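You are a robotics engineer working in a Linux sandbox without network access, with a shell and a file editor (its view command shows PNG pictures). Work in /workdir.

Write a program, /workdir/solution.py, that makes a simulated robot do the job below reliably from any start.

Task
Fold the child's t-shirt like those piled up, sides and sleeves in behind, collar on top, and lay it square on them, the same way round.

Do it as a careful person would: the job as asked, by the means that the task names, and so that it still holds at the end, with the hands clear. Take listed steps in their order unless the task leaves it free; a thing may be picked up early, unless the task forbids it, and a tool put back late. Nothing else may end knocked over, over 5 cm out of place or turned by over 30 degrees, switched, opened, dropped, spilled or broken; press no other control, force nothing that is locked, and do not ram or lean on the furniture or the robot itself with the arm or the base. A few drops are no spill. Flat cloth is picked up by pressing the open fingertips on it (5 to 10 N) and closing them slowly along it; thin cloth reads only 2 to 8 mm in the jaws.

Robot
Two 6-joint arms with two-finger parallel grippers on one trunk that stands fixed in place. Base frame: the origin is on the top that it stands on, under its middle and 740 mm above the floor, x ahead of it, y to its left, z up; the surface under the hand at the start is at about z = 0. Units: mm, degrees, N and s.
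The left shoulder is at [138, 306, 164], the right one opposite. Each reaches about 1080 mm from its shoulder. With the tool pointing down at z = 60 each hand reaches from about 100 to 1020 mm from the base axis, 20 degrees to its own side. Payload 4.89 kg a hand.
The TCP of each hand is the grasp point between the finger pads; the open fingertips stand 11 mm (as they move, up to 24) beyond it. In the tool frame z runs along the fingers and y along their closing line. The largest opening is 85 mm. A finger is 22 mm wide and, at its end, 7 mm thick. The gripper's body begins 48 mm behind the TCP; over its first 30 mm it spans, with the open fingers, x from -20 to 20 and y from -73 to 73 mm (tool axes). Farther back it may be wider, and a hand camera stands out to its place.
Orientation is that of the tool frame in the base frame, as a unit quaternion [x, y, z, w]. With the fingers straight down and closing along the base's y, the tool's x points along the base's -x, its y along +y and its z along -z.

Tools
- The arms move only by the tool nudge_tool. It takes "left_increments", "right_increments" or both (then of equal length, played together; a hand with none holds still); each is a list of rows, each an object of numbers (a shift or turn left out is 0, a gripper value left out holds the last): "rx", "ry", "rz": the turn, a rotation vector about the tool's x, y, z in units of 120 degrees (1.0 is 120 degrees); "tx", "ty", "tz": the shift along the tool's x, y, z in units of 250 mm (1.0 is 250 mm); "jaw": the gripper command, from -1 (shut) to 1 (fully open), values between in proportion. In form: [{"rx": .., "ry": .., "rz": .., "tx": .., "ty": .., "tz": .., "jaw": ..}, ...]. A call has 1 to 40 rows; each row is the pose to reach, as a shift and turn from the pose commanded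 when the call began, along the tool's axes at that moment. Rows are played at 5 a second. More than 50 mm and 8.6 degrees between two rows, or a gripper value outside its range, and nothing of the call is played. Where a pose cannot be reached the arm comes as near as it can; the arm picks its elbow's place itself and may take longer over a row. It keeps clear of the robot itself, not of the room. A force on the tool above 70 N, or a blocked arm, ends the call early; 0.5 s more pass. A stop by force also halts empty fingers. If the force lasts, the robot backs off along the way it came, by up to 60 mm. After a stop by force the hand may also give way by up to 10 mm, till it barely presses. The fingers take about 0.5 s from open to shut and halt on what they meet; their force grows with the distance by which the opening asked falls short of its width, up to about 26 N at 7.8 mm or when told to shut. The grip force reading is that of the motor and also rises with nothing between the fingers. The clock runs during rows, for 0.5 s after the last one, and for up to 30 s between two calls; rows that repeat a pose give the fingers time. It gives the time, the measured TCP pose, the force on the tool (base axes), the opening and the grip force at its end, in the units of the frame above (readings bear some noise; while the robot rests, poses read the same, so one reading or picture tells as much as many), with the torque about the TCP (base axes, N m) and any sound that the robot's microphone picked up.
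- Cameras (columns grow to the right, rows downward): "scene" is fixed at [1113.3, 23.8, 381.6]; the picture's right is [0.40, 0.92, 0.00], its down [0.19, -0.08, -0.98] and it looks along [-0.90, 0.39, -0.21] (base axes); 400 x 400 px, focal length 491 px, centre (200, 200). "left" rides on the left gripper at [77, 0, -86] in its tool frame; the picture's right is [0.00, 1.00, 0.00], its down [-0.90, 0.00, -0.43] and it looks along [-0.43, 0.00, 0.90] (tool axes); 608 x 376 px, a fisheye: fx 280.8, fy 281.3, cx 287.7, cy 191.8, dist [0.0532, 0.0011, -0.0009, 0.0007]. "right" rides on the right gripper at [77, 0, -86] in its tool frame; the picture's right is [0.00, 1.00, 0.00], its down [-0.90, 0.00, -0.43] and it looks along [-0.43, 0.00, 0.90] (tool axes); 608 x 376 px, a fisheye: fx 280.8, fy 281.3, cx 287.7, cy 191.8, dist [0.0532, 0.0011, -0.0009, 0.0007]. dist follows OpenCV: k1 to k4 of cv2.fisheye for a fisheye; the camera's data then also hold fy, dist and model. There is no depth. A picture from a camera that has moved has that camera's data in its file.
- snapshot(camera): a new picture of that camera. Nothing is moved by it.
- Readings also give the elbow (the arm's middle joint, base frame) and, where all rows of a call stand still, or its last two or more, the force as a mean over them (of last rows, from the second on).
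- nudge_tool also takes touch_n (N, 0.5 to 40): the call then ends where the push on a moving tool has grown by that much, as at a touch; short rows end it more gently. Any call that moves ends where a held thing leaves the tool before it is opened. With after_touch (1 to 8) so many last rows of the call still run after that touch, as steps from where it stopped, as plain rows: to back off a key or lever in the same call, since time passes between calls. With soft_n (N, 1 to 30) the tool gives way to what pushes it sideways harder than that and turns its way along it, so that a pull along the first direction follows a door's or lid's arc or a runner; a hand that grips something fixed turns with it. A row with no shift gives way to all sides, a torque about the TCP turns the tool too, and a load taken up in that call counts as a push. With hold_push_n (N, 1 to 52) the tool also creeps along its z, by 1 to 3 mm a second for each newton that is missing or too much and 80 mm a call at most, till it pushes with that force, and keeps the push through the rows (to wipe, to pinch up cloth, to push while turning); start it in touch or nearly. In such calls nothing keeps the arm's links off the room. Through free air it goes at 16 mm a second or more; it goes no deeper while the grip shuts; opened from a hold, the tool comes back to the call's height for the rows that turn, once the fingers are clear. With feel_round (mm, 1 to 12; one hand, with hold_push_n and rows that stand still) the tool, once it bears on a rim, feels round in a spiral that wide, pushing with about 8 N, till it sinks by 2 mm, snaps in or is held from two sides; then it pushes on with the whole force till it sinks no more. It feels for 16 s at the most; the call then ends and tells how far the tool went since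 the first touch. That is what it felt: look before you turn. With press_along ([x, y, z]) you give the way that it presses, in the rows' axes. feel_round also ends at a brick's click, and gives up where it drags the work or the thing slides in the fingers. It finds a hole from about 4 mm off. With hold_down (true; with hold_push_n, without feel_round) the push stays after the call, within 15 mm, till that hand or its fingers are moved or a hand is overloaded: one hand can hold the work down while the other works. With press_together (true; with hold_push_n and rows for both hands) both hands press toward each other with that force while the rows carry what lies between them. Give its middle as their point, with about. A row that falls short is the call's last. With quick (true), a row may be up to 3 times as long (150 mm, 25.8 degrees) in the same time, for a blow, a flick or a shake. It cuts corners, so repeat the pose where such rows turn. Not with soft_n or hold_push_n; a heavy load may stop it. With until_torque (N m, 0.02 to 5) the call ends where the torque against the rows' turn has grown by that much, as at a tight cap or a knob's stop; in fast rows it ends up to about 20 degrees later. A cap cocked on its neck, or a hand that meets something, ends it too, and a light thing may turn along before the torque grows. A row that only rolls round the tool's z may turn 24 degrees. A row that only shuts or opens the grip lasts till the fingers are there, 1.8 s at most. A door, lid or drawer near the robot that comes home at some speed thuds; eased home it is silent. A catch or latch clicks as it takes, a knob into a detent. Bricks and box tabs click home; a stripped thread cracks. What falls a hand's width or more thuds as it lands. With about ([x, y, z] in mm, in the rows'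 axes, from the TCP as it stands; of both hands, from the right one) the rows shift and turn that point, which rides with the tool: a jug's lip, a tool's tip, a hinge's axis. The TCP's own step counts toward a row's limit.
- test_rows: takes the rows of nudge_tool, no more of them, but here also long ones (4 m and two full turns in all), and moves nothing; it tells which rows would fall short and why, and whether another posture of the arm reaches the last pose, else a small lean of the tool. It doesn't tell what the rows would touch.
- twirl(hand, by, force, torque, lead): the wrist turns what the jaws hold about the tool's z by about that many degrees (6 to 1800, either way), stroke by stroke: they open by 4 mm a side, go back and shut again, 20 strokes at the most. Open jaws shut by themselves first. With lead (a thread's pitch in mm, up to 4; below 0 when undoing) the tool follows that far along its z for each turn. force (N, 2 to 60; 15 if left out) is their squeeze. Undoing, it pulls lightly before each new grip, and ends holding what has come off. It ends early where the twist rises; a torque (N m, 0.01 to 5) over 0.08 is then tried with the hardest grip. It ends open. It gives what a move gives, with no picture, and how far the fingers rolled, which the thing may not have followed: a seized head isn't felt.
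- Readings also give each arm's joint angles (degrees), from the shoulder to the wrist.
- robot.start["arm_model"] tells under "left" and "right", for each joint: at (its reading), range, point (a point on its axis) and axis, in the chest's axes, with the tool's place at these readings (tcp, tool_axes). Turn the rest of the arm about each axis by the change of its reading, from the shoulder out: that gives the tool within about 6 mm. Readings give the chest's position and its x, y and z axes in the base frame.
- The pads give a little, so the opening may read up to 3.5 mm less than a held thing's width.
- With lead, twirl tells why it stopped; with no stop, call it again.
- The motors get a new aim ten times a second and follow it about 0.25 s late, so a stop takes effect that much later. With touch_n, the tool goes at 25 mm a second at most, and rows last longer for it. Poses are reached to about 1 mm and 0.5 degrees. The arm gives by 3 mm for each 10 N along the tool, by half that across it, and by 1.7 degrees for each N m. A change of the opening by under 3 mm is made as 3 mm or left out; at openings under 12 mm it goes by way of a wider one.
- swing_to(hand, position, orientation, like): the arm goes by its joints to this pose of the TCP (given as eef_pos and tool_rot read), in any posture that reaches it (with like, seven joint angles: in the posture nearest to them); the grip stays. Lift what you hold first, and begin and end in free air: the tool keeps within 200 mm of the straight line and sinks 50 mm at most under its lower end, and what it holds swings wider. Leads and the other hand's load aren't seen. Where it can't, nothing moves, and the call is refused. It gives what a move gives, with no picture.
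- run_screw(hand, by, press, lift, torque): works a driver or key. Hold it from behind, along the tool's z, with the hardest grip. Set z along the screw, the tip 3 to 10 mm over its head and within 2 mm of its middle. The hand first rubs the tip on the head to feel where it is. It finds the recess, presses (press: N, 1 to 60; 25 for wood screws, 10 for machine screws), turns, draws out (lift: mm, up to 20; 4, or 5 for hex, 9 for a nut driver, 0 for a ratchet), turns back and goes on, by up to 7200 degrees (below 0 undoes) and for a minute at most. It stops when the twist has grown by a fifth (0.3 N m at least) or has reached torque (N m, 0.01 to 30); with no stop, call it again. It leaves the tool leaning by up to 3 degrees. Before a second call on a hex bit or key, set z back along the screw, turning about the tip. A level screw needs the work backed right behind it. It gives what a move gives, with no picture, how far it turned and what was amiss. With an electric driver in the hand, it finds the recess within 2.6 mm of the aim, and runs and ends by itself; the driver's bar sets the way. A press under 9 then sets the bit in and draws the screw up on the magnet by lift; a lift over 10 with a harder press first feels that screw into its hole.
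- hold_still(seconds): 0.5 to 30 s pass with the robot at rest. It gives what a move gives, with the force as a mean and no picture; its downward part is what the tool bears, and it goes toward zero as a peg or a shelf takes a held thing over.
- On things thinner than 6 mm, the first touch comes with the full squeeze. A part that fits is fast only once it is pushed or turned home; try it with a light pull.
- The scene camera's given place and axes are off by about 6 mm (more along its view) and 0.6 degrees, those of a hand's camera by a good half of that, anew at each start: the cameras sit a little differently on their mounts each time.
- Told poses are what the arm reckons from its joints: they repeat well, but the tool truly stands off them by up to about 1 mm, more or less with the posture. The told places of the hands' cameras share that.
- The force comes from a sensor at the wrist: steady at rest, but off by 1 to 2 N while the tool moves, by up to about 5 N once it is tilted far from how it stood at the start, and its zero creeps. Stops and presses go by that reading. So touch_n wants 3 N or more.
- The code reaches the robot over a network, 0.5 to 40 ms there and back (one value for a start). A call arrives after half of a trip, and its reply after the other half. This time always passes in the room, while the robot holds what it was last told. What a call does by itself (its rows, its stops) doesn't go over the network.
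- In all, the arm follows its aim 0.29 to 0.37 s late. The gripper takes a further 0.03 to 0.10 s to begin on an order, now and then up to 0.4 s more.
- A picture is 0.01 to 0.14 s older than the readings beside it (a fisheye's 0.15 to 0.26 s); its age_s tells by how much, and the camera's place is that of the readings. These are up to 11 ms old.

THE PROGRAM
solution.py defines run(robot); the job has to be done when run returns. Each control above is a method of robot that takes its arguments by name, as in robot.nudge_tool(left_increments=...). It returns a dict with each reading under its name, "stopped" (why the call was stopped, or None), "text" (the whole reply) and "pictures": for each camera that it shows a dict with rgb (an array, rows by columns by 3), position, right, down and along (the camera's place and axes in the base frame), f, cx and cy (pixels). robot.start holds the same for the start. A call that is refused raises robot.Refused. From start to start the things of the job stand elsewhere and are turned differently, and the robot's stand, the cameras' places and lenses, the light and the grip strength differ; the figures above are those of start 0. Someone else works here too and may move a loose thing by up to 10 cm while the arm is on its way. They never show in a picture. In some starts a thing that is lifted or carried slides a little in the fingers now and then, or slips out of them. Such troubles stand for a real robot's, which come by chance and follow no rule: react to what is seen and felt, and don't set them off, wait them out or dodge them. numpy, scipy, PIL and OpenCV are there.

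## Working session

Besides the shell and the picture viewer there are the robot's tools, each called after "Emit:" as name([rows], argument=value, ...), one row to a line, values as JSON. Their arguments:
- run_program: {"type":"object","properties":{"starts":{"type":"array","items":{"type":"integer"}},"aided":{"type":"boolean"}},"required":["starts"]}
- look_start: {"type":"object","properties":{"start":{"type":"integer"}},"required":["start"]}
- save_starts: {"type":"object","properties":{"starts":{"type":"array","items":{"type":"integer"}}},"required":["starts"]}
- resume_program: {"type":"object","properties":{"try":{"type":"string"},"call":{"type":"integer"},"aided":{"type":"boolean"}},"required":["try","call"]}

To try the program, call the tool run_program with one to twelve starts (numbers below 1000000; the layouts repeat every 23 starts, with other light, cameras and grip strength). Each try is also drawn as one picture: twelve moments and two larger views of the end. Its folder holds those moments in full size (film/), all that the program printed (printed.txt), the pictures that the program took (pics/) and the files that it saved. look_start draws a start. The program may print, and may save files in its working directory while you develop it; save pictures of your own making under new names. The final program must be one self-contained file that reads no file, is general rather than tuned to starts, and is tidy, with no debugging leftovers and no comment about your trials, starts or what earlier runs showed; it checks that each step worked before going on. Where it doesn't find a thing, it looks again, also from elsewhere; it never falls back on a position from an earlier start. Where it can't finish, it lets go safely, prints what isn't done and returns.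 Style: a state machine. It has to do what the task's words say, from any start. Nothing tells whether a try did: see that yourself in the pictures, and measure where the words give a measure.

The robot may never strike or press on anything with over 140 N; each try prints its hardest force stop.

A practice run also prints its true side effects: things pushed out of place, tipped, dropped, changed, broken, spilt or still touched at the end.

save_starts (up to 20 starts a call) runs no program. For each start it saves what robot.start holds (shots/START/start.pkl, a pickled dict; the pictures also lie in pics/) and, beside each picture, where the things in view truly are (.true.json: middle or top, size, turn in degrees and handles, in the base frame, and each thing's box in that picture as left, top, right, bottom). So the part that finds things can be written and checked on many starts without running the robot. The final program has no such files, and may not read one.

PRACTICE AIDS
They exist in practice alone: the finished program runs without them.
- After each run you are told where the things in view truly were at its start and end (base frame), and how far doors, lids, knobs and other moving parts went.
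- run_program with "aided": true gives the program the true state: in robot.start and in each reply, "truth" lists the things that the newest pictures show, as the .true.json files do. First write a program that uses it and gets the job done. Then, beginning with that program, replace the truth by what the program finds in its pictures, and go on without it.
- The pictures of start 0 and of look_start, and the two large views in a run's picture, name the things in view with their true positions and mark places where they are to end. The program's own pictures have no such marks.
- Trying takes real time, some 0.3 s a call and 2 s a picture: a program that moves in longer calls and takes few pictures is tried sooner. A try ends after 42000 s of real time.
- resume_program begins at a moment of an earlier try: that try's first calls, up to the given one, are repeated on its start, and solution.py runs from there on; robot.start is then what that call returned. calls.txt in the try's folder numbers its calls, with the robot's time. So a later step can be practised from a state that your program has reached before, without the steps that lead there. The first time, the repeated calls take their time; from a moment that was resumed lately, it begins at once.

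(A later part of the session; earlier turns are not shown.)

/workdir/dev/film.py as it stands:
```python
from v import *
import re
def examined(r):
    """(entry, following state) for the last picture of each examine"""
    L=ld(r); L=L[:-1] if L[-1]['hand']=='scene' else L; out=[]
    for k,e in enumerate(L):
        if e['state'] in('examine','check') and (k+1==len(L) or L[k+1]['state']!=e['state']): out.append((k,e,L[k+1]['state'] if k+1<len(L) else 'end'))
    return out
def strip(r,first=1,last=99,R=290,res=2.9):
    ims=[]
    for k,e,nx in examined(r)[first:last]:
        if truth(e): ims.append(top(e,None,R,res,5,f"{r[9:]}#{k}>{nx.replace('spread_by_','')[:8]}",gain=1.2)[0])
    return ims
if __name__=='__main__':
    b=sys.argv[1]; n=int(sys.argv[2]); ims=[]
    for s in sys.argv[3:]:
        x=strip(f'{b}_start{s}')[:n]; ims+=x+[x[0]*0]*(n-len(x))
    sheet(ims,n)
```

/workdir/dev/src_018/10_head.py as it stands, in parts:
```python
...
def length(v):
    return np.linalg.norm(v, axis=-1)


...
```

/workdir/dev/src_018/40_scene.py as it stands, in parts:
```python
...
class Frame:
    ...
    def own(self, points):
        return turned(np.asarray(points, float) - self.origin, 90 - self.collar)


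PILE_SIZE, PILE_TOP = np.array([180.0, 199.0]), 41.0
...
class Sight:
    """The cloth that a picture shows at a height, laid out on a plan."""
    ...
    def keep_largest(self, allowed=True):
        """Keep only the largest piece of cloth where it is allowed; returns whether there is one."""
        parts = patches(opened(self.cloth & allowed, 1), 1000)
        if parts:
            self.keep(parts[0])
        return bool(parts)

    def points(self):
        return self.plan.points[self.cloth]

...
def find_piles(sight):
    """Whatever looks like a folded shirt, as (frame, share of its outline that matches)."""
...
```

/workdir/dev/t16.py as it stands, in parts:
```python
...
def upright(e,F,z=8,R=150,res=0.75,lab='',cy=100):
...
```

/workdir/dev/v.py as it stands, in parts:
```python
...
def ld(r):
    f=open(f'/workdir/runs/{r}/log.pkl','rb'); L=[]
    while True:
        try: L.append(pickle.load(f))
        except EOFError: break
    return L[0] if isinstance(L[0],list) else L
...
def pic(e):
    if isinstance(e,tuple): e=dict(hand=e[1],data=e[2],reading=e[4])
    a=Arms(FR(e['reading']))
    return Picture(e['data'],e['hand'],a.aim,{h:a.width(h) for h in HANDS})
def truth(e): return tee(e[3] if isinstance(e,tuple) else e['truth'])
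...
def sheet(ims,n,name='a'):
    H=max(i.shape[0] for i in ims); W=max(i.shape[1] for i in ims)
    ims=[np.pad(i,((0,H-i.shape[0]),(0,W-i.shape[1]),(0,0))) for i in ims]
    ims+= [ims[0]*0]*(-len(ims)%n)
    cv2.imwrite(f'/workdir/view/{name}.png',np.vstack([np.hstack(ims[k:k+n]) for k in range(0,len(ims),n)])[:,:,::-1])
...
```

Emit:
run_program(starts=[232,233,234,237,235,236,239,247,218,220,241,243], aided=true)

```text
start 232: the program ran to its end; ended at 326 s after 126 calls; force stops 0; side effects: none; picture: runs/019_start232/film.png
truly, at the start (base frame, mm): small t-shirt middle [529.0, 561.0, 32.0], its own corners (two of the hem, then the upper outer ends) [[616.0, 509.0, 6.0], [566.0, 583.0, 2.0], [534.0, 663.0, 3.0], [483.0, 472.0, 1.0]], the middle of its top edge [435.0, 611.0, 9.0], 23% lying open; folded t-shirt middle [688.0, 343.0, 30.0], turned 53.0 degrees
truly, at the end (base frame, mm): small t-shirt middle [324.0, 68.0, 6.0], its own corners (two of the hem, then the upper outer ends) [[540.0, 100.0, 2.0], [391.0, -129.0, 2.0], [163.0, -66.0, 4.0], [363.0, 270.0, 14.0]], the middle of its top edge [349.0, 53.0, 7.0], 68% lying open
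not done: the shirt is not folded and on the pile
survey draw_out ends corner cuffs cuffs cuffs hem hem cuffs cuffs hem hem cuffs TIMEOUT t=326

start 233: the program ran to its end; ended at 330 s after 143 calls; force stops 0; side effects: none; picture: runs/019_start233/film.png
truly, at the start (base frame, mm): small t-shirt middle [488.0, 551.0, 32.0], its own corners (two of the hem, then the upper outer ends) [[570.0, 492.0, 6.0], [526.0, 570.0, 2.0], [502.0, 652.0, 3.0], [434.0, 466.0, 1.0]], the middle of its top edge [399.0, 609.0, 9.0], 23% lying open
truly, at the end (base frame, mm): small t-shirt middle [339.0, 93.0, 7.0], its own corners (two of the hem, then the upper outer ends) [[158.0, -76.0, 2.0], [354.0, -4.0, 7.0], [394.0, 297.0, 1.0], [428.0, -65.0, 5.0]], the middle of its top edge [460.0, 160.0, 2.0], 60% lying open
not done: the shirt is not folded and on the pile
survey draw_out ends corner cuffs cuffs cuffs hem tuck tuck tuck_again tuck_again draw_out ends corner cuffs corner cuffs TIMEOUT t=330

start 234: the program ran to its end; ended at 343 s after 146 calls; force stops 0; side effects: none; picture: runs/019_start234/film.png
truly, at the start (base frame, mm): small t-shirt middle [485.0, 547.0, 32.0], its own corners (two of the hem, then the upper outer ends) [[577.0, 504.0, 6.0], [519.0, 572.0, 2.0], [479.0, 648.0, 3.0], [448.0, 453.0, 1.0]], the middle of its top edge [386.0, 586.0, 9.0], 23% lying open; folded t-shirt middle [718.0, 303.0, 30.0], turned 39.0 degrees
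truly, at the end (base frame, mm): small t-shirt middle [374.0, 71.0, 5.0], its own corners (two of the hem, then the upper outer ends) [[610.0, 108.0, 2.0], [412.0, 290.0, 2.0], [196.0, 150.0, 1.0], [422.0, -102.0, 1.0]], the middle of its top edge [247.0, -55.0, 2.0], 93% lying open
verdict None 217.0
done: the shirt lies folded on the pile
survey draw_out ends corner cuffs hem tuck tuck fold_in_half stack check pat_square check pat_square check lift_off ends corner cuffs cuffs hem TIMEOUT t=343

start 237: the program ran to its end; ended at 323 s after 143 calls; force stops 0; side effects: none; picture: runs/019_start237/film.png
truly, at the start (base frame, mm): small t-shirt middle [477.0, 497.0, 32.0], its own corners (two of the hem, then the upper outer ends) [[574.0, 467.0, 6.0], [507.0, 527.0, 2.0], [457.0, 596.0, 3.0], [454.0, 399.0, 1.0]], the middle of its top edge [374.0, 522.0, 9.0], 23% lying open; folded t-shirt middle [701.0, 311.0, 30.0], turned 37.0 degrees; folded t-shirt middle [702.0, 307.0, 10.0], turned 36.0 degrees
truly, at the end (base frame, mm): small t-shirt middle [379.0, 112.0, 5.0], its own corners (two of the hem, then the upper outer ends) [[318.0, 119.0, 2.0], [406.0, 352.0, 2.0], [178.0, 160.0, 7.0], [525.0, -80.0, 1.0]], the middle of its top edge [302.0, -25.0, 10.0], 71% lying open
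verdict None 252.1
done: the shirt lies folded on the pile
survey draw_out ends corner cuffs hem tuck tuck_again tuck tuck_again fold_in_half stack check pat_square check pat_square check lift_off ends corner cuffs TIMEOUT t=322

start 235: the program ran to its end; ended at 341 s after 147 calls; force stops 1, the hardest at 86 N; side effects: none; picture: runs/019_start235/film.png
truly, at the start (base frame, mm): small t-shirt middle [522.0, -255.0, 32.0], its own corners (two of the hem, then the upper outer ends) [[447.0, -323.0, 6.0], [532.0, -296.0, 2.0], [618.0, -290.0, 3.0], [450.0, -184.0, 1.0]], the middle of its top edge [597.0, -180.0, 9.0], 23% lying open; folded t-shirt middle [330.0, -500.0, 30.0], turned -48.0 degrees; folded t-shirt middle [326.0, -500.0, 10.0], turned -49.0 degrees
truly, at the end (base frame, mm): small t-shirt middle [318.0, -513.0, 52.0], its own corners (two of the hem, then the upper outer ends) [[329.0, -434.0, 50.0], [421.0, -513.0, 50.0], [344.0, -465.0, 47.0], [378.0, -487.0, 56.0]], the middle of its top edge [395.0, -446.0, 42.0], 31% lying open; folded t-shirt middle [330.0, -500.0, 30.0], turned -48.0 degrees; folded t-shirt middle [326.0, -500.0, 10.0], turned -49.0 degrees
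tuck_again: stopped in row 14 (right hand): the force on the tool passed its limit at 86 N (the readings are from after the stop); the commanded pose is now the measured one
verdict None 338.3
done: the shirt lies folded on the pile
survey draw_out ends cuffs cuffs hem hem tuck tuck_again recover tuck_again tuck_again tuck tuck_again fold_in_half stack check pat_square check TIMEOUT t=341

start 236: the program ran to its end; ended at 330 s after 123 calls; force stops 0; side effects: none; picture: runs/019_start236/film.png
truly, at the start (base frame, mm): small t-shirt middle [623.0, -423.0, 32.0], its own corners (two of the hem, then the upper outer ends) [[554.0, -498.0, 6.0], [636.0, -464.0, 2.0], [721.0, -449.0, 3.0], [544.0, -360.0, 1.0]], the middle of its top edge [690.0, -342.0, 9.0], 23% lying open; folded t-shirt middle [397.0, -633.0, 30.0], turned -46.0 degrees; folded t-shirt middle [393.0, -634.0, 10.0], turned -48.0 degrees
truly, at the end (base frame, mm): small t-shirt middle [358.0, -36.0, 10.0], its own corners (two of the hem, then the upper outer ends) [[548.0, -97.0, 2.0], [435.0, -238.0, 4.0], [243.0, 27.0, 30.0], [356.0, 127.0, 9.0]], the middle of its top edge [261.0, 100.0, 8.0], 67% lying open; folded t-shirt middle [386.0, -626.0, 30.0], turned -44.0 degrees; folded t-shirt middle [393.0, -633.0, 10.0], turned -47.0 degrees
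verdict None 255.6
done: the shirt lies folded on the pile
survey draw_out ends cuffs hem tuck tuck fold_in_half stack check pat_square check lift_off ends corner cuffs TIMEOUT t=330

start 239: the program ran to its end; ended at 323 s after 129 calls; force stops 0; side effects: none; picture: runs/019_start239/film.png
truly, at the start (base frame, mm): small t-shirt middle [602.0, -412.0, 32.0], its own corners (two of the hem, then the upper outer ends) [[556.0, -503.0, 6.0], [626.0, -448.0, 2.0], [703.0, -410.0, 3.0], [509.0, -373.0, 1.0]], the middle of its top edge [644.0, -315.0, 9.0], 23% lying open; folded t-shirt middle [404.0, -604.0, 30.0], turned -44.0 degrees; folded t-shirt middle [401.0, -604.0, 10.0], turned -46.0 degrees
truly, at the end (base frame, mm): small t-shirt middle [253.0, 25.0, 9.0], its own corners (two of the hem, then the upper outer ends) [[304.0, -195.0, 2.0], [405.0, -58.0, 5.0], [175.0, 117.0, 26.0], [364.0, 99.0, 4.0]], the middle of its top edge [174.0, 128.0, 6.0], 47% lying open; folded t-shirt middle [404.0, -604.0, 30.0], turned -44.0 degrees; folded t-shirt middle [401.0, -604.0, 10.0], turned -46.0 degrees
verdict None 276.0
done: the shirt lies folded on the pile
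survey draw_out ends cuffs hem tuck tuck_again tuck_again tuck fold_in_half stack check pat_square check lift_off ends TIMEOUT t=323

start 247: the program ran to its end; ended at 324 s after 132 calls; force stops 0; side effects: none; picture: runs/019_start247/film.png
truly, at the start (base frame, mm): small t-shirt middle [515.0, -282.0, 32.0], its own corners (two of the hem, then the upper outer ends) [[448.0, -358.0, 6.0], [530.0, -322.0, 2.0], [614.0, -306.0, 3.0], [436.0, -220.0, 1.0]], the middle of its top edge [581.0, -199.0, 9.0], 23% lying open; folded t-shirt middle [285.0, -494.0, 30.0], turned -53.0 degrees; folded t-shirt middle [281.0, -496.0, 10.0], turned -54.0 degrees
truly, at the end (base frame, mm): small t-shirt middle [211.0, -62.0, 13.0], its own corners (two of the hem, then the upper outer ends) [[289.0, -148.0, 2.0], [97.0, -212.0, 26.0], [327.0, -110.0, 1.0], [187.0, 84.0, 16.0]], the middle of its top edge [303.0, 58.0, 2.0], 46% lying open; folded t-shirt middle [285.0, -494.0, 30.0], turned -53.0 degrees; folded t-shirt middle [281.0, -496.0, 10.0], turned -54.0 degrees
verdict None 251.7
done: the shirt lies folded on the pile
survey draw_out ends cuffs hem tuck tuck fold_in_half stack check pat_square check pat_square check lift_off ends corner cuffs TIMEOUT t=324

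start 218: the program ran to its end; ended at 339 s after 101 calls; force stops 0; side effects: none; picture: runs/019_start218/film.png
truly, at the start (base frame, mm): small t-shirt middle [189.0, 210.0, 32.0], its own corners (two of the hem, then the upper outer ends) [[270.0, 149.0, 6.0], [228.0, 228.0, 2.0], [205.0, 311.0, 3.0], [134.0, 126.0, 1.0]], the middle of its top edge [102.0, 270.0, 9.0], 23% lying open; folded t-shirt middle [385.0, 43.0, 30.0], turned 26.0 degrees; folded t-shirt middle [388.0, 38.0, 10.0], turned 25.0 degrees
truly, at the end (base frame, mm): small t-shirt middle [150.0, -92.0, 7.0], its own corners (two of the hem, then the upper outer ends) [[213.0, -72.0, 2.0], [120.0, 144.0, 14.0], [323.0, -33.0, 48.0], [10.0, -295.0, 2.0]], the middle of its top edge [231.0, -217.0, 2.0], 69% lying open
spread_by_cuffs: the left hand fell short
spread_by_cuffs: the arms have no room for the move
spread_by_hem: the arms have no room for the move
spread_by_corner: the arms have no room for the move
spread_by_corner: the arms have no room for the move
not done: the shirt is not folded and on the pile
survey draw_out ends cuffs cuffs recover hem cuffs recover hem recover corner cuffs recover draw_out ends corner cuffs recover TIMEOUT t=339

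start 220: the program ran to its end; ended at 324 s after 118 calls; force stops 0; side effects: none; picture: runs/019_start220/film.png
truly, at the start (base frame, mm): small t-shirt middle [208.0, 184.0, 32.0], its own corners (two of the hem, then the upper outer ends) [[298.0, 136.0, 6.0], [244.0, 207.0, 2.0], [208.0, 285.0, 3.0], [166.0, 92.0, 1.0]], the middle of its top edge [112.0, 229.0, 9.0], 23% lying open; folded t-shirt middle [420.0, 58.0, 30.0], turned 47.0 degrees; folded t-shirt middle [420.0, 55.0, 10.0], turned 46.0 degrees
truly, at the end (base frame, mm): small t-shirt middle [426.0, 51.0, 53.0], its own corners (two of the hem, then the upper outer ends) [[340.0, 63.0, 48.0], [401.0, 159.0, 50.0], [389.0, 74.0, 47.0], [388.0, 86.0, 58.0]], the middle of its top edge [357.0, 121.0, 42.0], 30% lying open
verdict None 319.7
done: the shirt lies folded on the pile
survey draw_out ends cuffs hem tuck tuck_again tuck tuck_again fold_in_half stack check pat_square check t=324

start 241: the program ran to its end; ended at 343 s after 104 calls; force stops 0; side effects: none; picture: runs/019_start241/film.png
truly, at the start (base frame, mm): small t-shirt middle [189.0, 210.0, 32.0], its own corners (two of the hem, then the upper outer ends) [[270.0, 149.0, 6.0], [228.0, 228.0, 2.0], [205.0, 311.0, 3.0], [134.0, 126.0, 1.0]], the middle of its top edge [102.0, 270.0, 9.0], 23% lying open; folded t-shirt middle [385.0, 43.0, 30.0], turned 26.0 degrees; folded t-shirt middle [388.0, 38.0, 10.0], turned 25.0 degrees
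truly, at the end (base frame, mm): small t-shirt middle [233.0, -196.0, 7.0], its own corners (two of the hem, then the upper outer ends) [[313.0, -398.0, -24.0], [464.0, -162.0, 8.0], [226.0, 15.0, 1.0], [50.0, -301.0, 17.0]], the middle of its top edge [142.0, -137.0, 6.0], 77% lying open
spread_by_cuffs: the arms have no room for the move
spread_by_cuffs: the arms have no room for the move
not done: the shirt is not folded and on the pile
survey draw_out ends cuffs cuffs recover hem hem cuffs recover corner cuffs cuffs TIMEOUT t=343

start 243: the program ran to its end; ended at 321 s after 120 calls; force stops 0; side effects: none; picture: runs/019_start243/film.png
truly, at the start (base frame, mm): small t-shirt middle [208.0, 184.0, 32.0], its own corners (two of the hem, then the upper outer ends) [[297.0, 136.0, 6.0], [244.0, 207.0, 2.0], [208.0, 286.0, 3.0], [166.0, 92.0, 1.0]], the middle of its top edge [112.0, 229.0, 9.0], 23% lying open; folded t-shirt middle [420.0, 58.0, 30.0], turned 47.0 degrees; folded t-shirt middle [420.0, 55.0, 10.0], turned 46.0 degrees
truly, at the end (base frame, mm): small t-shirt middle [227.0, -83.0, 12.0], its own corners (two of the hem, then the upper outer ends) [[97.0, 58.0, 2.0], [122.0, -60.0, 2.0], [272.0, -202.0, 1.0], [234.0, -123.0, 3.0]], the middle of its top edge [309.0, -175.0, 2.0], 44% lying open
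fold_in_half: the arms have no room for the move
not done: the shirt is not folded and on the pile
survey draw_out ends cuffs hem tuck tuck_again tuck fold_in_half recover draw_out TIMEOUT t=321
```

```bash
cd /workdir; cat > dev/log.py <<'E'
import glob,re,ast,sys
for r in sorted(glob.glob(f'/workdir/runs/{sys.argv[1]}_start*')):
    if len(sys.argv)>2 and r.split('start')[-1] not in sys.argv[2:]: continue
    out=[]; on=False
    for l in open(r+'/dev.txt'):
        if l.startswith('== '):
            n=l.split()[1]; k={'tuck_side':'T','tuck_again':'AGAIN','fold_in_half':'H','stack':'S','spread_by_hem':'|hem','pat_square':'P','turn_packet':'TURN','lift_off':'LIFT'}.get(n)
            if k: out.append(k); on=k!='LIFT'
            elif n not in('examine','check','recover'): on=False; out+=['.'] if out else []
        if l.startswith('SETB') and on: out.append('!'+l[8:30].strip())
        if l.startswith('move') and on and 'flip' in l: out.append('flip')
        if l.startswith('Sheet') and on:
            d=ast.literal_eval(l[6:l.rindex('}')+1])
            if d['lack']<60: out.append('[k%d,%d l%d h%d,%d e%d,%d%s]'%(*d['kite'],d['lack'],*d.get('hem',(0,0)),*d['excess'],'' if l.strip().endswith('True') else ' nosleeve'))
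        if l.startswith('Box') and on:
            d=ast.literal_eval(l[4:l.rindex('}')+1]); out.append('(%d/%d+%dx%d k%d,%d e%d l%d)'%(d['width'],d.get('base',0),d.get('flare',0),d['length'],d['kite'][0],d['length']-d['kite'][1],d['excess'],d['lack']))
    print(r.split('start')[-1],' '.join(out))
E
python dev/log.py 019; cd dev; rm -f ../view/a.png; cat > fin.py <<'E'
from v import *
from t16 import upright
def pile_of(L):
    for e in L[::-1]:
        if e['state']=='stack' and e['hand']!='scene':
            S=Sight(pic(e),(450,0),800,PILE_TOP-5); P=[p for p in find_piles(S) if p[1]>.7]
            eye=e['data']['position']
            if P and eye[2]>380:
                F=min(P,key=lambda p:length(p[0].origin-eye[:2]))[0]
                return find_piles(Sight(pic(e),F.origin,260,PILE_TOP-5))[0][0]
if __name__=='__main__':
  ims=[]
  for s in sys.argv[2:]:
    r=f'{sys.argv[1]}_start{s}'; L=ld(r); E=[e for e in L if e['state']=='check' and e['hand']!='scene']
    if not E: continue
    e=E[-1]; F=pile_of(L); t=truth(e); R=140; res=.8
    im=upright(e,F,57,R,res,s,0)
    def q(p): return (int((p[0]+R)/res),int((R-p[1])/res))
    cv2.rectangle(im,q((-90,99.5)),q((90,-99.5)),(255,255,0),1)
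    ims.append(im)
    S=Sight(pic(e),F.origin,260,57); S.keep_largest(); Q=F.own(S.points())
    print(s,'beyond pile box (left,bottom,right,top)',np.r_[-Q.min(0)-PILE_SIZE/2,Q.max(0)-PILE_SIZE/2].round().astype(int).tolist(),end=' ')
    if t: print('top',t['top_z'],[F.own(c[:2]).round().astype(int).tolist() for c in t['own_corners']+[t['neck']]],end='')
    print()
  sheet(ims,4)
E
OMP_NUM_THREADS=1 python fin.py 019 234 237 235 236 239 247 220
```

```text
218 |hem flip . |hem !the arms have no room . . . . . .
220 |hem [k-4,-6 l-1 h142,148 e9,13] T [k-8,-1 l2 h142,103 e12,21] AGAIN [k-7,-1 l1 h142,92 e11,12] T [k-8,1 l1 h114,82 e30,7] AGAIN [k-10,1 l0 h91,84 e16,10] H (175/172+10x385 k-5,104 e5 l4) (193/179+33x209 k5,108 e15 l11) S (192/176+35x200 k1,111 e10 l8) P (188/178+21x198 k1,110 e5 l6)
232 |hem flip [k-5,-9 l29 h149,144 e16,9] |hem [k-4,-13 l22 h149,145 e9,8] . . |hem flip [k1,-9 l30 h146,144 e7,20] |hem [k4,-26 l22 h155,143 e15,29] .
233 |hem flip [k-3,2 l3 h145,143 e10,12] T [k-6,10 l1 h143,84 e16,14] T [k-1,8 l4 h96,86 e13,20] AGAIN [k3,9 l3 h81,115 e5,33] AGAIN [k5,8 l4 h81,105 e5,25] . . . . . .
234 |hem [k-3,-3 l0 h141,152 e10,12] T [k-2,1 l1 h142,99 e11,17] T [k-3,2 l2 h96,86 e15,11] H (164/183+0x391 k-4,107 e9 l3) (173/163+18x209 k-4,109 e3 l5) S (180/166+30x204 k-7,112 e8 l6) P (178/168+24x203 k-7,111 e6 l6) P (178/168+22x202 k-7,110 e6 l6) LIFT . . . . |hem [k-5,-2 l0 h145,148 e16,10]
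235 |hem flip [k4,-9 l22 h143,144 e7,24] |hem [k-5,-4 l3 h140,146 e6,5] T [k-11,-4 l5 h141,134 e15,50] AGAIN !stopped in row 14 (rig [k-4,-3 l5 h142,108 e7,25] AGAIN [k-9,0 l4 h142,115 e13,32] AGAIN [k-6,0 l4 h141,98 e12,17] T [k-6,2 l3 h104,84 e21,5] AGAIN [k-5,2 l5 h98,80 e16,5] H (173/176+7x384 k-6,103 e5 l9) (182/169+25x212 k-1,105 e7 l7) S (190/175+34x205 k4,103 e8 l8) P (188/175+21x206 k4,104 e3 l8)
236 |hem [k-2,-7 l1 h144,146 e3,7] T [k4,-5 l3 h140,85 e2,12] T [k8,-5 l1 h85,100 e13,19] H (178/185+3x382 k11,109 e5 l7) (188/174+25x202 k11,110 e5 l7) S (189/176+29x189 k11,107 e11 l7) P (186/176+20x190 k11,109 e5 l5) LIFT . . .
237 |hem [k-10,0 l0 h153,142 e15,11] T [k2,2 l4 h140,103 e9,21] AGAIN [k0,2 l3 h142,92 e12,15] T [k-8,3 l0 h102,83 e19,11] AGAIN [k-10,2 l0 h97,84 e15,13] H (176/179+3x391 k-8,108 e3 l4) (186/177+24x212 k-8,109 e6 l6) S (195/177+34x208 k-8,110 e9 l10) P (189/178+22x210 k-8,112 e5 l7) P (189/177+18x209 k-8,111 e4 l7) LIFT . . .
239 |hem [k-10,-2 l0 h147,149 e12,9] T [k-11,1 l1 h142,109 e18,27] AGAIN [k-9,2 l0 h143,103 e21,21] AGAIN [k-6,1 l1 h143,100 e21,18] T [k-2,6 l-1 h97,86 e17,12] H (171/184+0x392 k-3,104 e6 l3) (187/172+24x206 k3,104 e5 l9) S (186/170+33x203 k3,105 e8 l9) P (181/170+20x202 k3,105 e6 l7) LIFT .
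241 |hem flip [k4,-9 l29 h141,144 e9,16] |hem [k5,-29 l25 h148,141 e10,20] . . . .
243 |hem [k-1,-7 l3 h142,146 e3,18] T [k-3,2 l4 h138,112 e7,29] AGAIN [k3,2 l7 h138,93 e6,11] T [k0,5 l4 h81,88 e9,6] H (159/170+1x383 k0,98 e8 l4) !the arms have no room [k0,5 l5 h82,88 e7,6] .
247 |hem [k-2,-6 l2 h145,147 e5,8] T [k-2,0 l2 h140,101 e7,18] T [k-4,4 l1 h96,86 e14,9] H (167/181+2x388 k-5,103 e8 l4) (188/170+30x219 k3,110 e8 l9) S (183/166+32x208 k6,110 e8 l9) P (180/166+24x206 k7,109 e4 l7) P (178/167+20x206 k7,109 e4 l7) LIFT . . .
234 beyond pile box (left,bottom,right,top) [0, 1, 9, 0] top 74.0 [[-25, 62], [54, 77], [-18, 41], [28, 23], [-9, 87]]
237 beyond pile box (left,bottom,right,top) [6, 3, 7, 6] top 80.0 [[-33, 78], [63, 63], [17, 63], [22, 33], [-5, 97]]
235 beyond pile box (left,bottom,right,top) [4, 13, 9, -7] top 74.0 [[-51, 44], [70, 59], [-18, 34], [21, 44], [2, 85]]
236 beyond pile box (left,bottom,right,top) [12, 0, 1, -10] top 72.0 [[-53, 81], [48, 97], [-14, 48], [-2, 37], [17, 87]]
239 beyond pile box (left,bottom,right,top) [2, 5, 7, -1] top 81.0 [[-59, 74], [56, 57], [-1, 38], [-6, 32], [-8, 91]]
247 beyond pile box (left,bottom,right,top) [12, 6, -6, 2] top 74.0 [[-60, 49], [46, 47], [-1, 20], [-3, 34], [5, 92]]
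220 beyond pile box (left,bottom,right,top) [4, 4, 10, -2] top 78.0 [[-48, 60], [63, 81], [-7, 32], [1, 41], [5, 87]]
```

View /workdir/view/a.png

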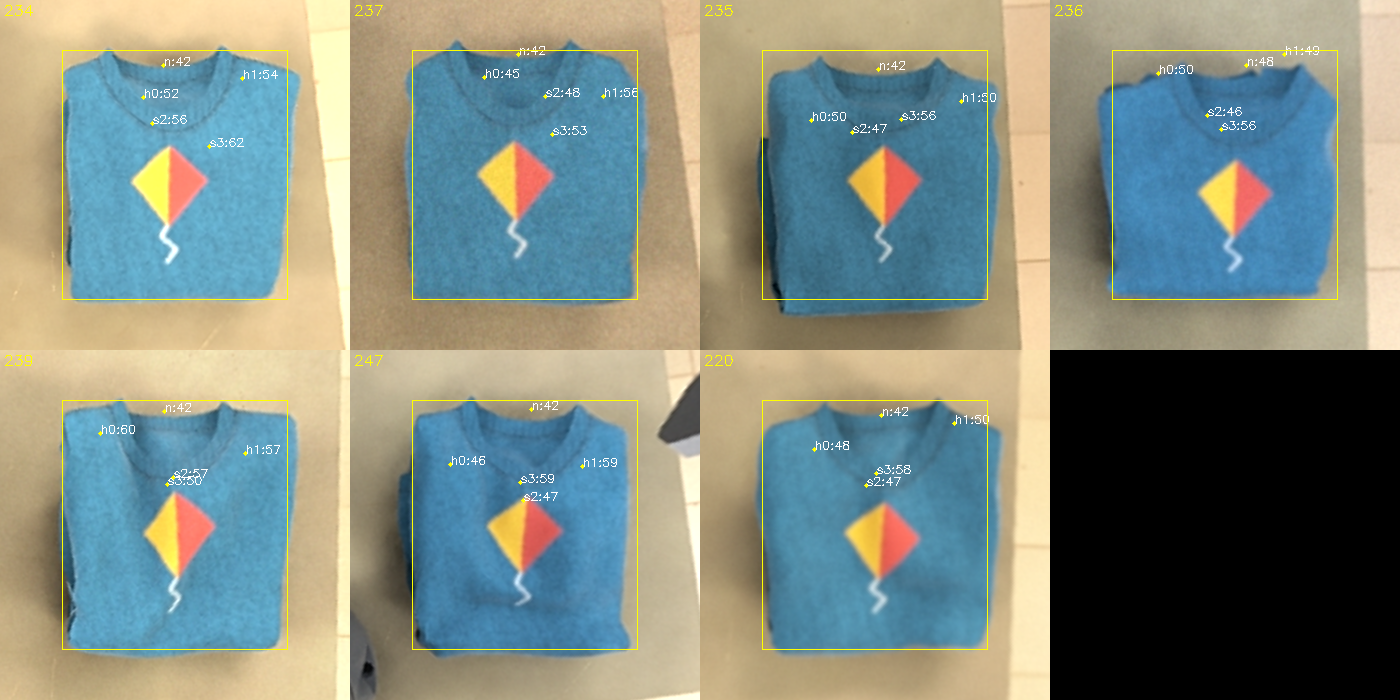

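```bash
cd /workdir/dev; rm -f ../view/a.png; cat > t29.py <<'E'
from film import *
ims=[]; n=int(sys.argv[2])
for a in sys.argv[3:]:
    s,_,f=a.partition(':'); x=strip(f'{sys.argv[1]}_start{s}',int(f or 1),99,290,2.3)[:n]; ims+=x+[x[0]*0]*(n-len(x))
sheet(ims,n)
E
OMP_NUM_THREADS=1 python t29.py 019 7 218:2 241:2 232:3 235:2 243:2; for s in 218 241 243; do echo; grep -E "^(==|move|SETB)|fell short" ../runs/019_start$s/dev.txt | grep -v -E "examine|recover|TEXT" | cut -c1-230; done
```

```text
== survey
== draw_out
move -19  [100. 100.] -60 {'right': ([147.0, 139.0], [127.0, 0.0, -1.0], [100.0, 100.0, 10.0, 30.0, 5.0, 0.0], 40.0)}
== spread_by_ends
move -59  [ 80. -20.] -30 {'left': ([102.0, 89.0], [33.0, 5.0, 4.0], [181.0, 155.0, 8.0, -20.0, 2.0, -2.0], 40.0), 'right': ([236.0, -237.0], [-1.0, 9.0, -0.0], [-21.0, -195.0, 8.0, -53.0, -4.0, 18.0], 40.0)}
== spread_by_cuffs
move -140 flip [ 140. -300.] 60 {'left': ([160.0, 132.0], [-3.0, 0.0, -0.0], [14.0, -228.0, 8.0, 47.0, 22.0, 21.0], 10), 'right': ([224.0, -234.0], [25.0, 7.0, 3.0], [266.0, -372.0, 8.0, 76.0, 11.0, -21.0], 10)}
== spread_by_cuffs
move -112 flip [ 120. -280.] 45 {'left': ([292.0, -357.0], [-200.0, 16.0, -6.0], [-11.0, -149.0, 8.0, -39.0, 2.0, -17.0], 40.0), 'right': ([19.0, -209.0], [-87.0, -1.0, 12.0], [251.0, -411.0, 8.0, 76.0, 25.0, -10.0], 40.0)}
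SETBACK the left hand fell short
== spread_by_hem
move -104 flip [100. -60.] -45 {'left': ([223.0, 5.0], [-3.0, 0.0, 0.0], [196.0, 36.0, 8.0, -90.0, 0.0, 0.0], 40.0), 'right': ([387.0, -173.0], [87.0, 0.0, 0.0], [4.0, -156.0, 8.0, 0.0, -0.0, 8.0], 40.0)}
== spread_by_cuffs
SETBACK the arms have no room for the move
== spread_by_hem
SETBACK the arms have no room for the move
== spread_by_corner
== spread_by_cuffs
SETBACK the arms have no room for the move
SETBACK the arms have no room for the move
== draw_out
move -16  [100. 100.] -60 {'right': ([190.0, 10.0], [0.0, 0.0, 0.0], [100.0, 100.0, 10.0, 30.0, 5.0, 0.0], 40.0)}
== spread_by_ends
move -69  [ 80. -60.] -15 {'left': ([97.0, 92.0], [32.0, 6.0, 4.0], [134.0, 143.0, 8.0, -2.0, 1.0, -5.0], 40.0), 'right': ([219.0, -259.0], [-13.0, 24.0, -6.0], [26.0, -263.0, 8.0, -45.0, -10.0, 35.0], 40.0)}
== spread_by_corner
== spread_by_cuffs
SETBACK the arms have no room for the move
SETBACK the arms have no room for the move

== survey
== draw_out
move -14  [100. 100.] -60 {'right': ([151.0, 140.0], [124.0, 0.0, -0.0], [100.0, 100.0, 10.0, 30.0, 5.0, 0.0], 40.0)}
== spread_by_ends
move -55  [ 80. -20.] -30 {'left': ([100.0, 80.0], [38.0, 7.0, 5.0], [181.0, 155.0, 8.0, -12.0, 2.0, -3.0], 40.0), 'right': ([222.0, -253.0], [-9.0, 18.0, -3.0], [-21.0, -195.0, 8.0, -58.0, -2.0, 18.0], 40.0)}
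== spread_by_cuffs
move -131 flip [ 140. -300.] 60 {'left': ([180.0, 134.0], [-9.0, 0.0, 0.0], [14.0, -228.0, 8.0, 42.0, 22.0, 23.0], 10), 'right': ([241.0, -223.0], [25.0, 4.0, 2.0], [266.0, -372.0, 8.0, 77.0, 11.0, -21.0], 10)}
== spread_by_cuffs
SETBACK the arms have no room for the move
== spread_by_hem
move -95 flip [120. -60.] -45 {'left': ([125.0, -43.0], [20.0, 6.0, 2.0], [215.0, 35.0, 8.0, -91.0, 0.0, 0.0], 40.0), 'right': ([345.0, -138.0], [110.0, 0.0, 0.0], [25.0, -155.0, 8.0, -4.0, 0.0, 7.0], 40.0)}
== spread_by_hem
move -106  [120. -60.] -45 {'left': ([200.0, -2.0], [1.0, 0.0, 0.0], [210.0, 30.0, 8.0, 1.0, 0.0, 0.0], 40.0), 'right': ([41.0, -163.0], [-89.0, -0.0, 4.0], [30.0, -150.0, 8.0, -100.0, 13.0, 0.0], 40.0)}
== spread_by_cuffs
SETBACK the arms have no room for the move
== spread_by_corner
== spread_by_cuffs
move -114  [ 120. -300.] 60 {'left': ([400.0, -106.0], [-55.0, 0.0, 0.0], [-6.0, -228.0, 8.0, 84.0, 21.0, 8.0], 10), 'right': ([73.0, -155.0], [-46.0, -5.0, 6.0], [246.0, -372.0, 8.0, 97.0, 18.0, -46.0], 10)}
== spread_by_cuffs
move -127  [ 140. -140.] -30 {'left': ([317.0, -203.0], [-82.0, 0.0, 0.0], [212.0, -14.0, 8.0, -25.0, 4.0, 3.0], 10), 'right': ([-3.0, -217.0], [79.0, 2.0, 12.0], [68.0, -266.0, 8.0, 134.0, 28.0, 35.0], 10)}

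== survey
== draw_out
move 2  [120.  80.] -60 {'right': ([178.0, 108.0], [138.0, 0.0, 0.0], [120.0, 80.0, 10.0, 30.0, 1.0, 1.0], 40.0)}
== spread_by_ends
move -39  [ 100. -120.] -15 {'left': ([131.0, 54.0], [35.0, 4.0, 3.0], [138.0, 20.0, 8.0, -5.0, 1.0, 1.0], 10), 'right': ([281.0, -277.0], [10.0, 5.0, 1.0], [62.0, -260.0, 8.0, -28.0, 9.0, 31.0], 10)}
== spread_by_cuffs
move -85  [ 160. -280.] 75 {'left': ([158.0, 11.0], [1.0, 0.0, 0.0], [300.0, -318.0, 8.0, -135.0, 10.0, 8.0], 10), 'right': ([336.0, -279.0], [40.0, 0.0, 0.0], [20.0, -242.0, 8.0, -96.0, 13.0, 15.0], 10)}
== spread_by_hem
move -103  [  80. -120.] -30 {'left': ([354.0, -85.0], [-99.0, -0.0, -0.0], [143.0, -11.0, 8.0, -22.0, 0.0, 0.0], 40.0), 'right': ([142.0, -19.0], [26.0, 2.0, 1.0], [17.0, -229.0, 8.0, 101.0, -7.0, 28.0], 40.0)}
== tuck_side
move -31  [  39. -108.] -32 {'left': ([293.0, -335.0], [-32.0, 16.0, -10.0], [293.0, -337.0, 9.0, -32.0, 22.0, 8.0], 40.0), 'right': ([19.0, -169.0], [148.0, -10.0, 7.0], [17.0, -171.0, 9.0, 148.0, -0.0, 10.0], 40.0)}
== tuck_again
move -36  [  45. -112.] -34 {'left': ([294.0, -344.0], [-34.0, 14.0, -10.0], [294.0, -346.0, 9.0, -34.0, 21.0, 14.0], 40.0), 'right': ([26.0, -170.0], [146.0, -12.0, 8.0], [24.0, -171.0, 9.0, 146.0, -0.0, 10.0], 40.0)}
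== tuck_side
move -5  [  33. -131.] -30 {'left': ([351.0, -252.0], [-30.0, -0.0, 0.0], [353.0, -251.0, 9.0, -30.0, -0.0, -0.0], 40.0), 'right': ([74.0, -92.0], [150.0, 0.0, 0.0], [74.0, -90.0, 9.0, 150.0, 0.0, 0.0], 40.0)}
== fold_in_half
SETBACK the arms have no room for the move
== draw_out
move -7  [120.  80.] -60 {'right': ([78.0, -99.0], [13.0, 12.0, 3.0], [120.0, 80.0, 10.0, 30.0, 2.0, -0.0], 40.0)}Traceback (most recent call last):
  File "/workdir/dev/t29.py", line 4, in <module>
    s,_,f=a.partition(':'); x=strip(f'{sys.argv[1]}_start{s}',int(f or 1),99,290,2.3)[:n]; ims+=x+[x[0]*0]*(n-len(x))
                              ~~~~~^^^^^^^^^^^^^^^^^^^^^^^^^^^^^^^^^^^^^^^^^^^^^^^^^^
  File "/workdir/dev/film.py", line 12, in strip
    if truth(e): ims.append(top(e,None,R,res,5,f"{r[9:]}#{k}>{nx.replace('spread_by_','')[:8]}",gain=1.2)[0])
                            ~~~^^^^^^^^^^^^^^^^^^^^^^^^^^^^^^^^^^^^^^^^^^^^^^^^^^^^^^^^^^^^^^^^^^^^^^^^^^
  File "/workdir/dev/v.py", line 25, in top
    t=truth(e); P=pic(e)
                  ~~~^^^
  File "/workdir/dev/v.py", line 19, in pic
    return Picture(e['data'],e['hand'],a.aim,{h:a.width(h) for h in HANDS})
  File "<string>", line 328, in __init__
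KeyError: 'dist'
```

View /workdir/view/a.png

```text
The path /workdir/view/a.png does not exist. Please provide a valid path.
```

```bash
cd /workdir; ls; ls dev src; wc -l src/*; cat dev/mk.sh
```

```text
dev
pics
runs
shots
solution.py
src
start0
view
dev:
b1.py
b2.py
b3.py
b4.py
b5.py
base.py
e1.py
e2.py
e3.py
e4.py
film.py
fin.py
hooks.py
hooks_tail.py
log.py
m1.txt
m2.txt
m4.py
mk.sh
mock.py
overview.py
prof.py
reach.py
src_009
src_014
src_016
src_018
t1.py
t10.py
t11.py
t12.py
t13.py
t14.py
t15.py
t16.py
t17.py
t18.py
t19.py
t2.py
t20.py
t21.py
t22.py
t23.py
t24.py
t25.py
t26.py
t27.py
t28.py
t29.py
t3.py
t4.py
t5.py
t6.py
t7.py
t8.py
t9.py
v.py
x1.py
x2.py
x3.py

src:
10_head.py
20_arms.py
30_camera.py
40_scene.py
50_shirt.py
60_plan.py
70_hands.py
80_job.py
   75 src/10_head.py
  241 src/20_arms.py
  122 src/30_camera.py
  139 src/40_scene.py
  144 src/50_shirt.py
  324 src/60_plan.py
   93 src/70_hands.py
  413 src/80_job.py
 1551 total
#!/bin/bash
cd /workdir; cat src/*.py "$@" > solution.py
```

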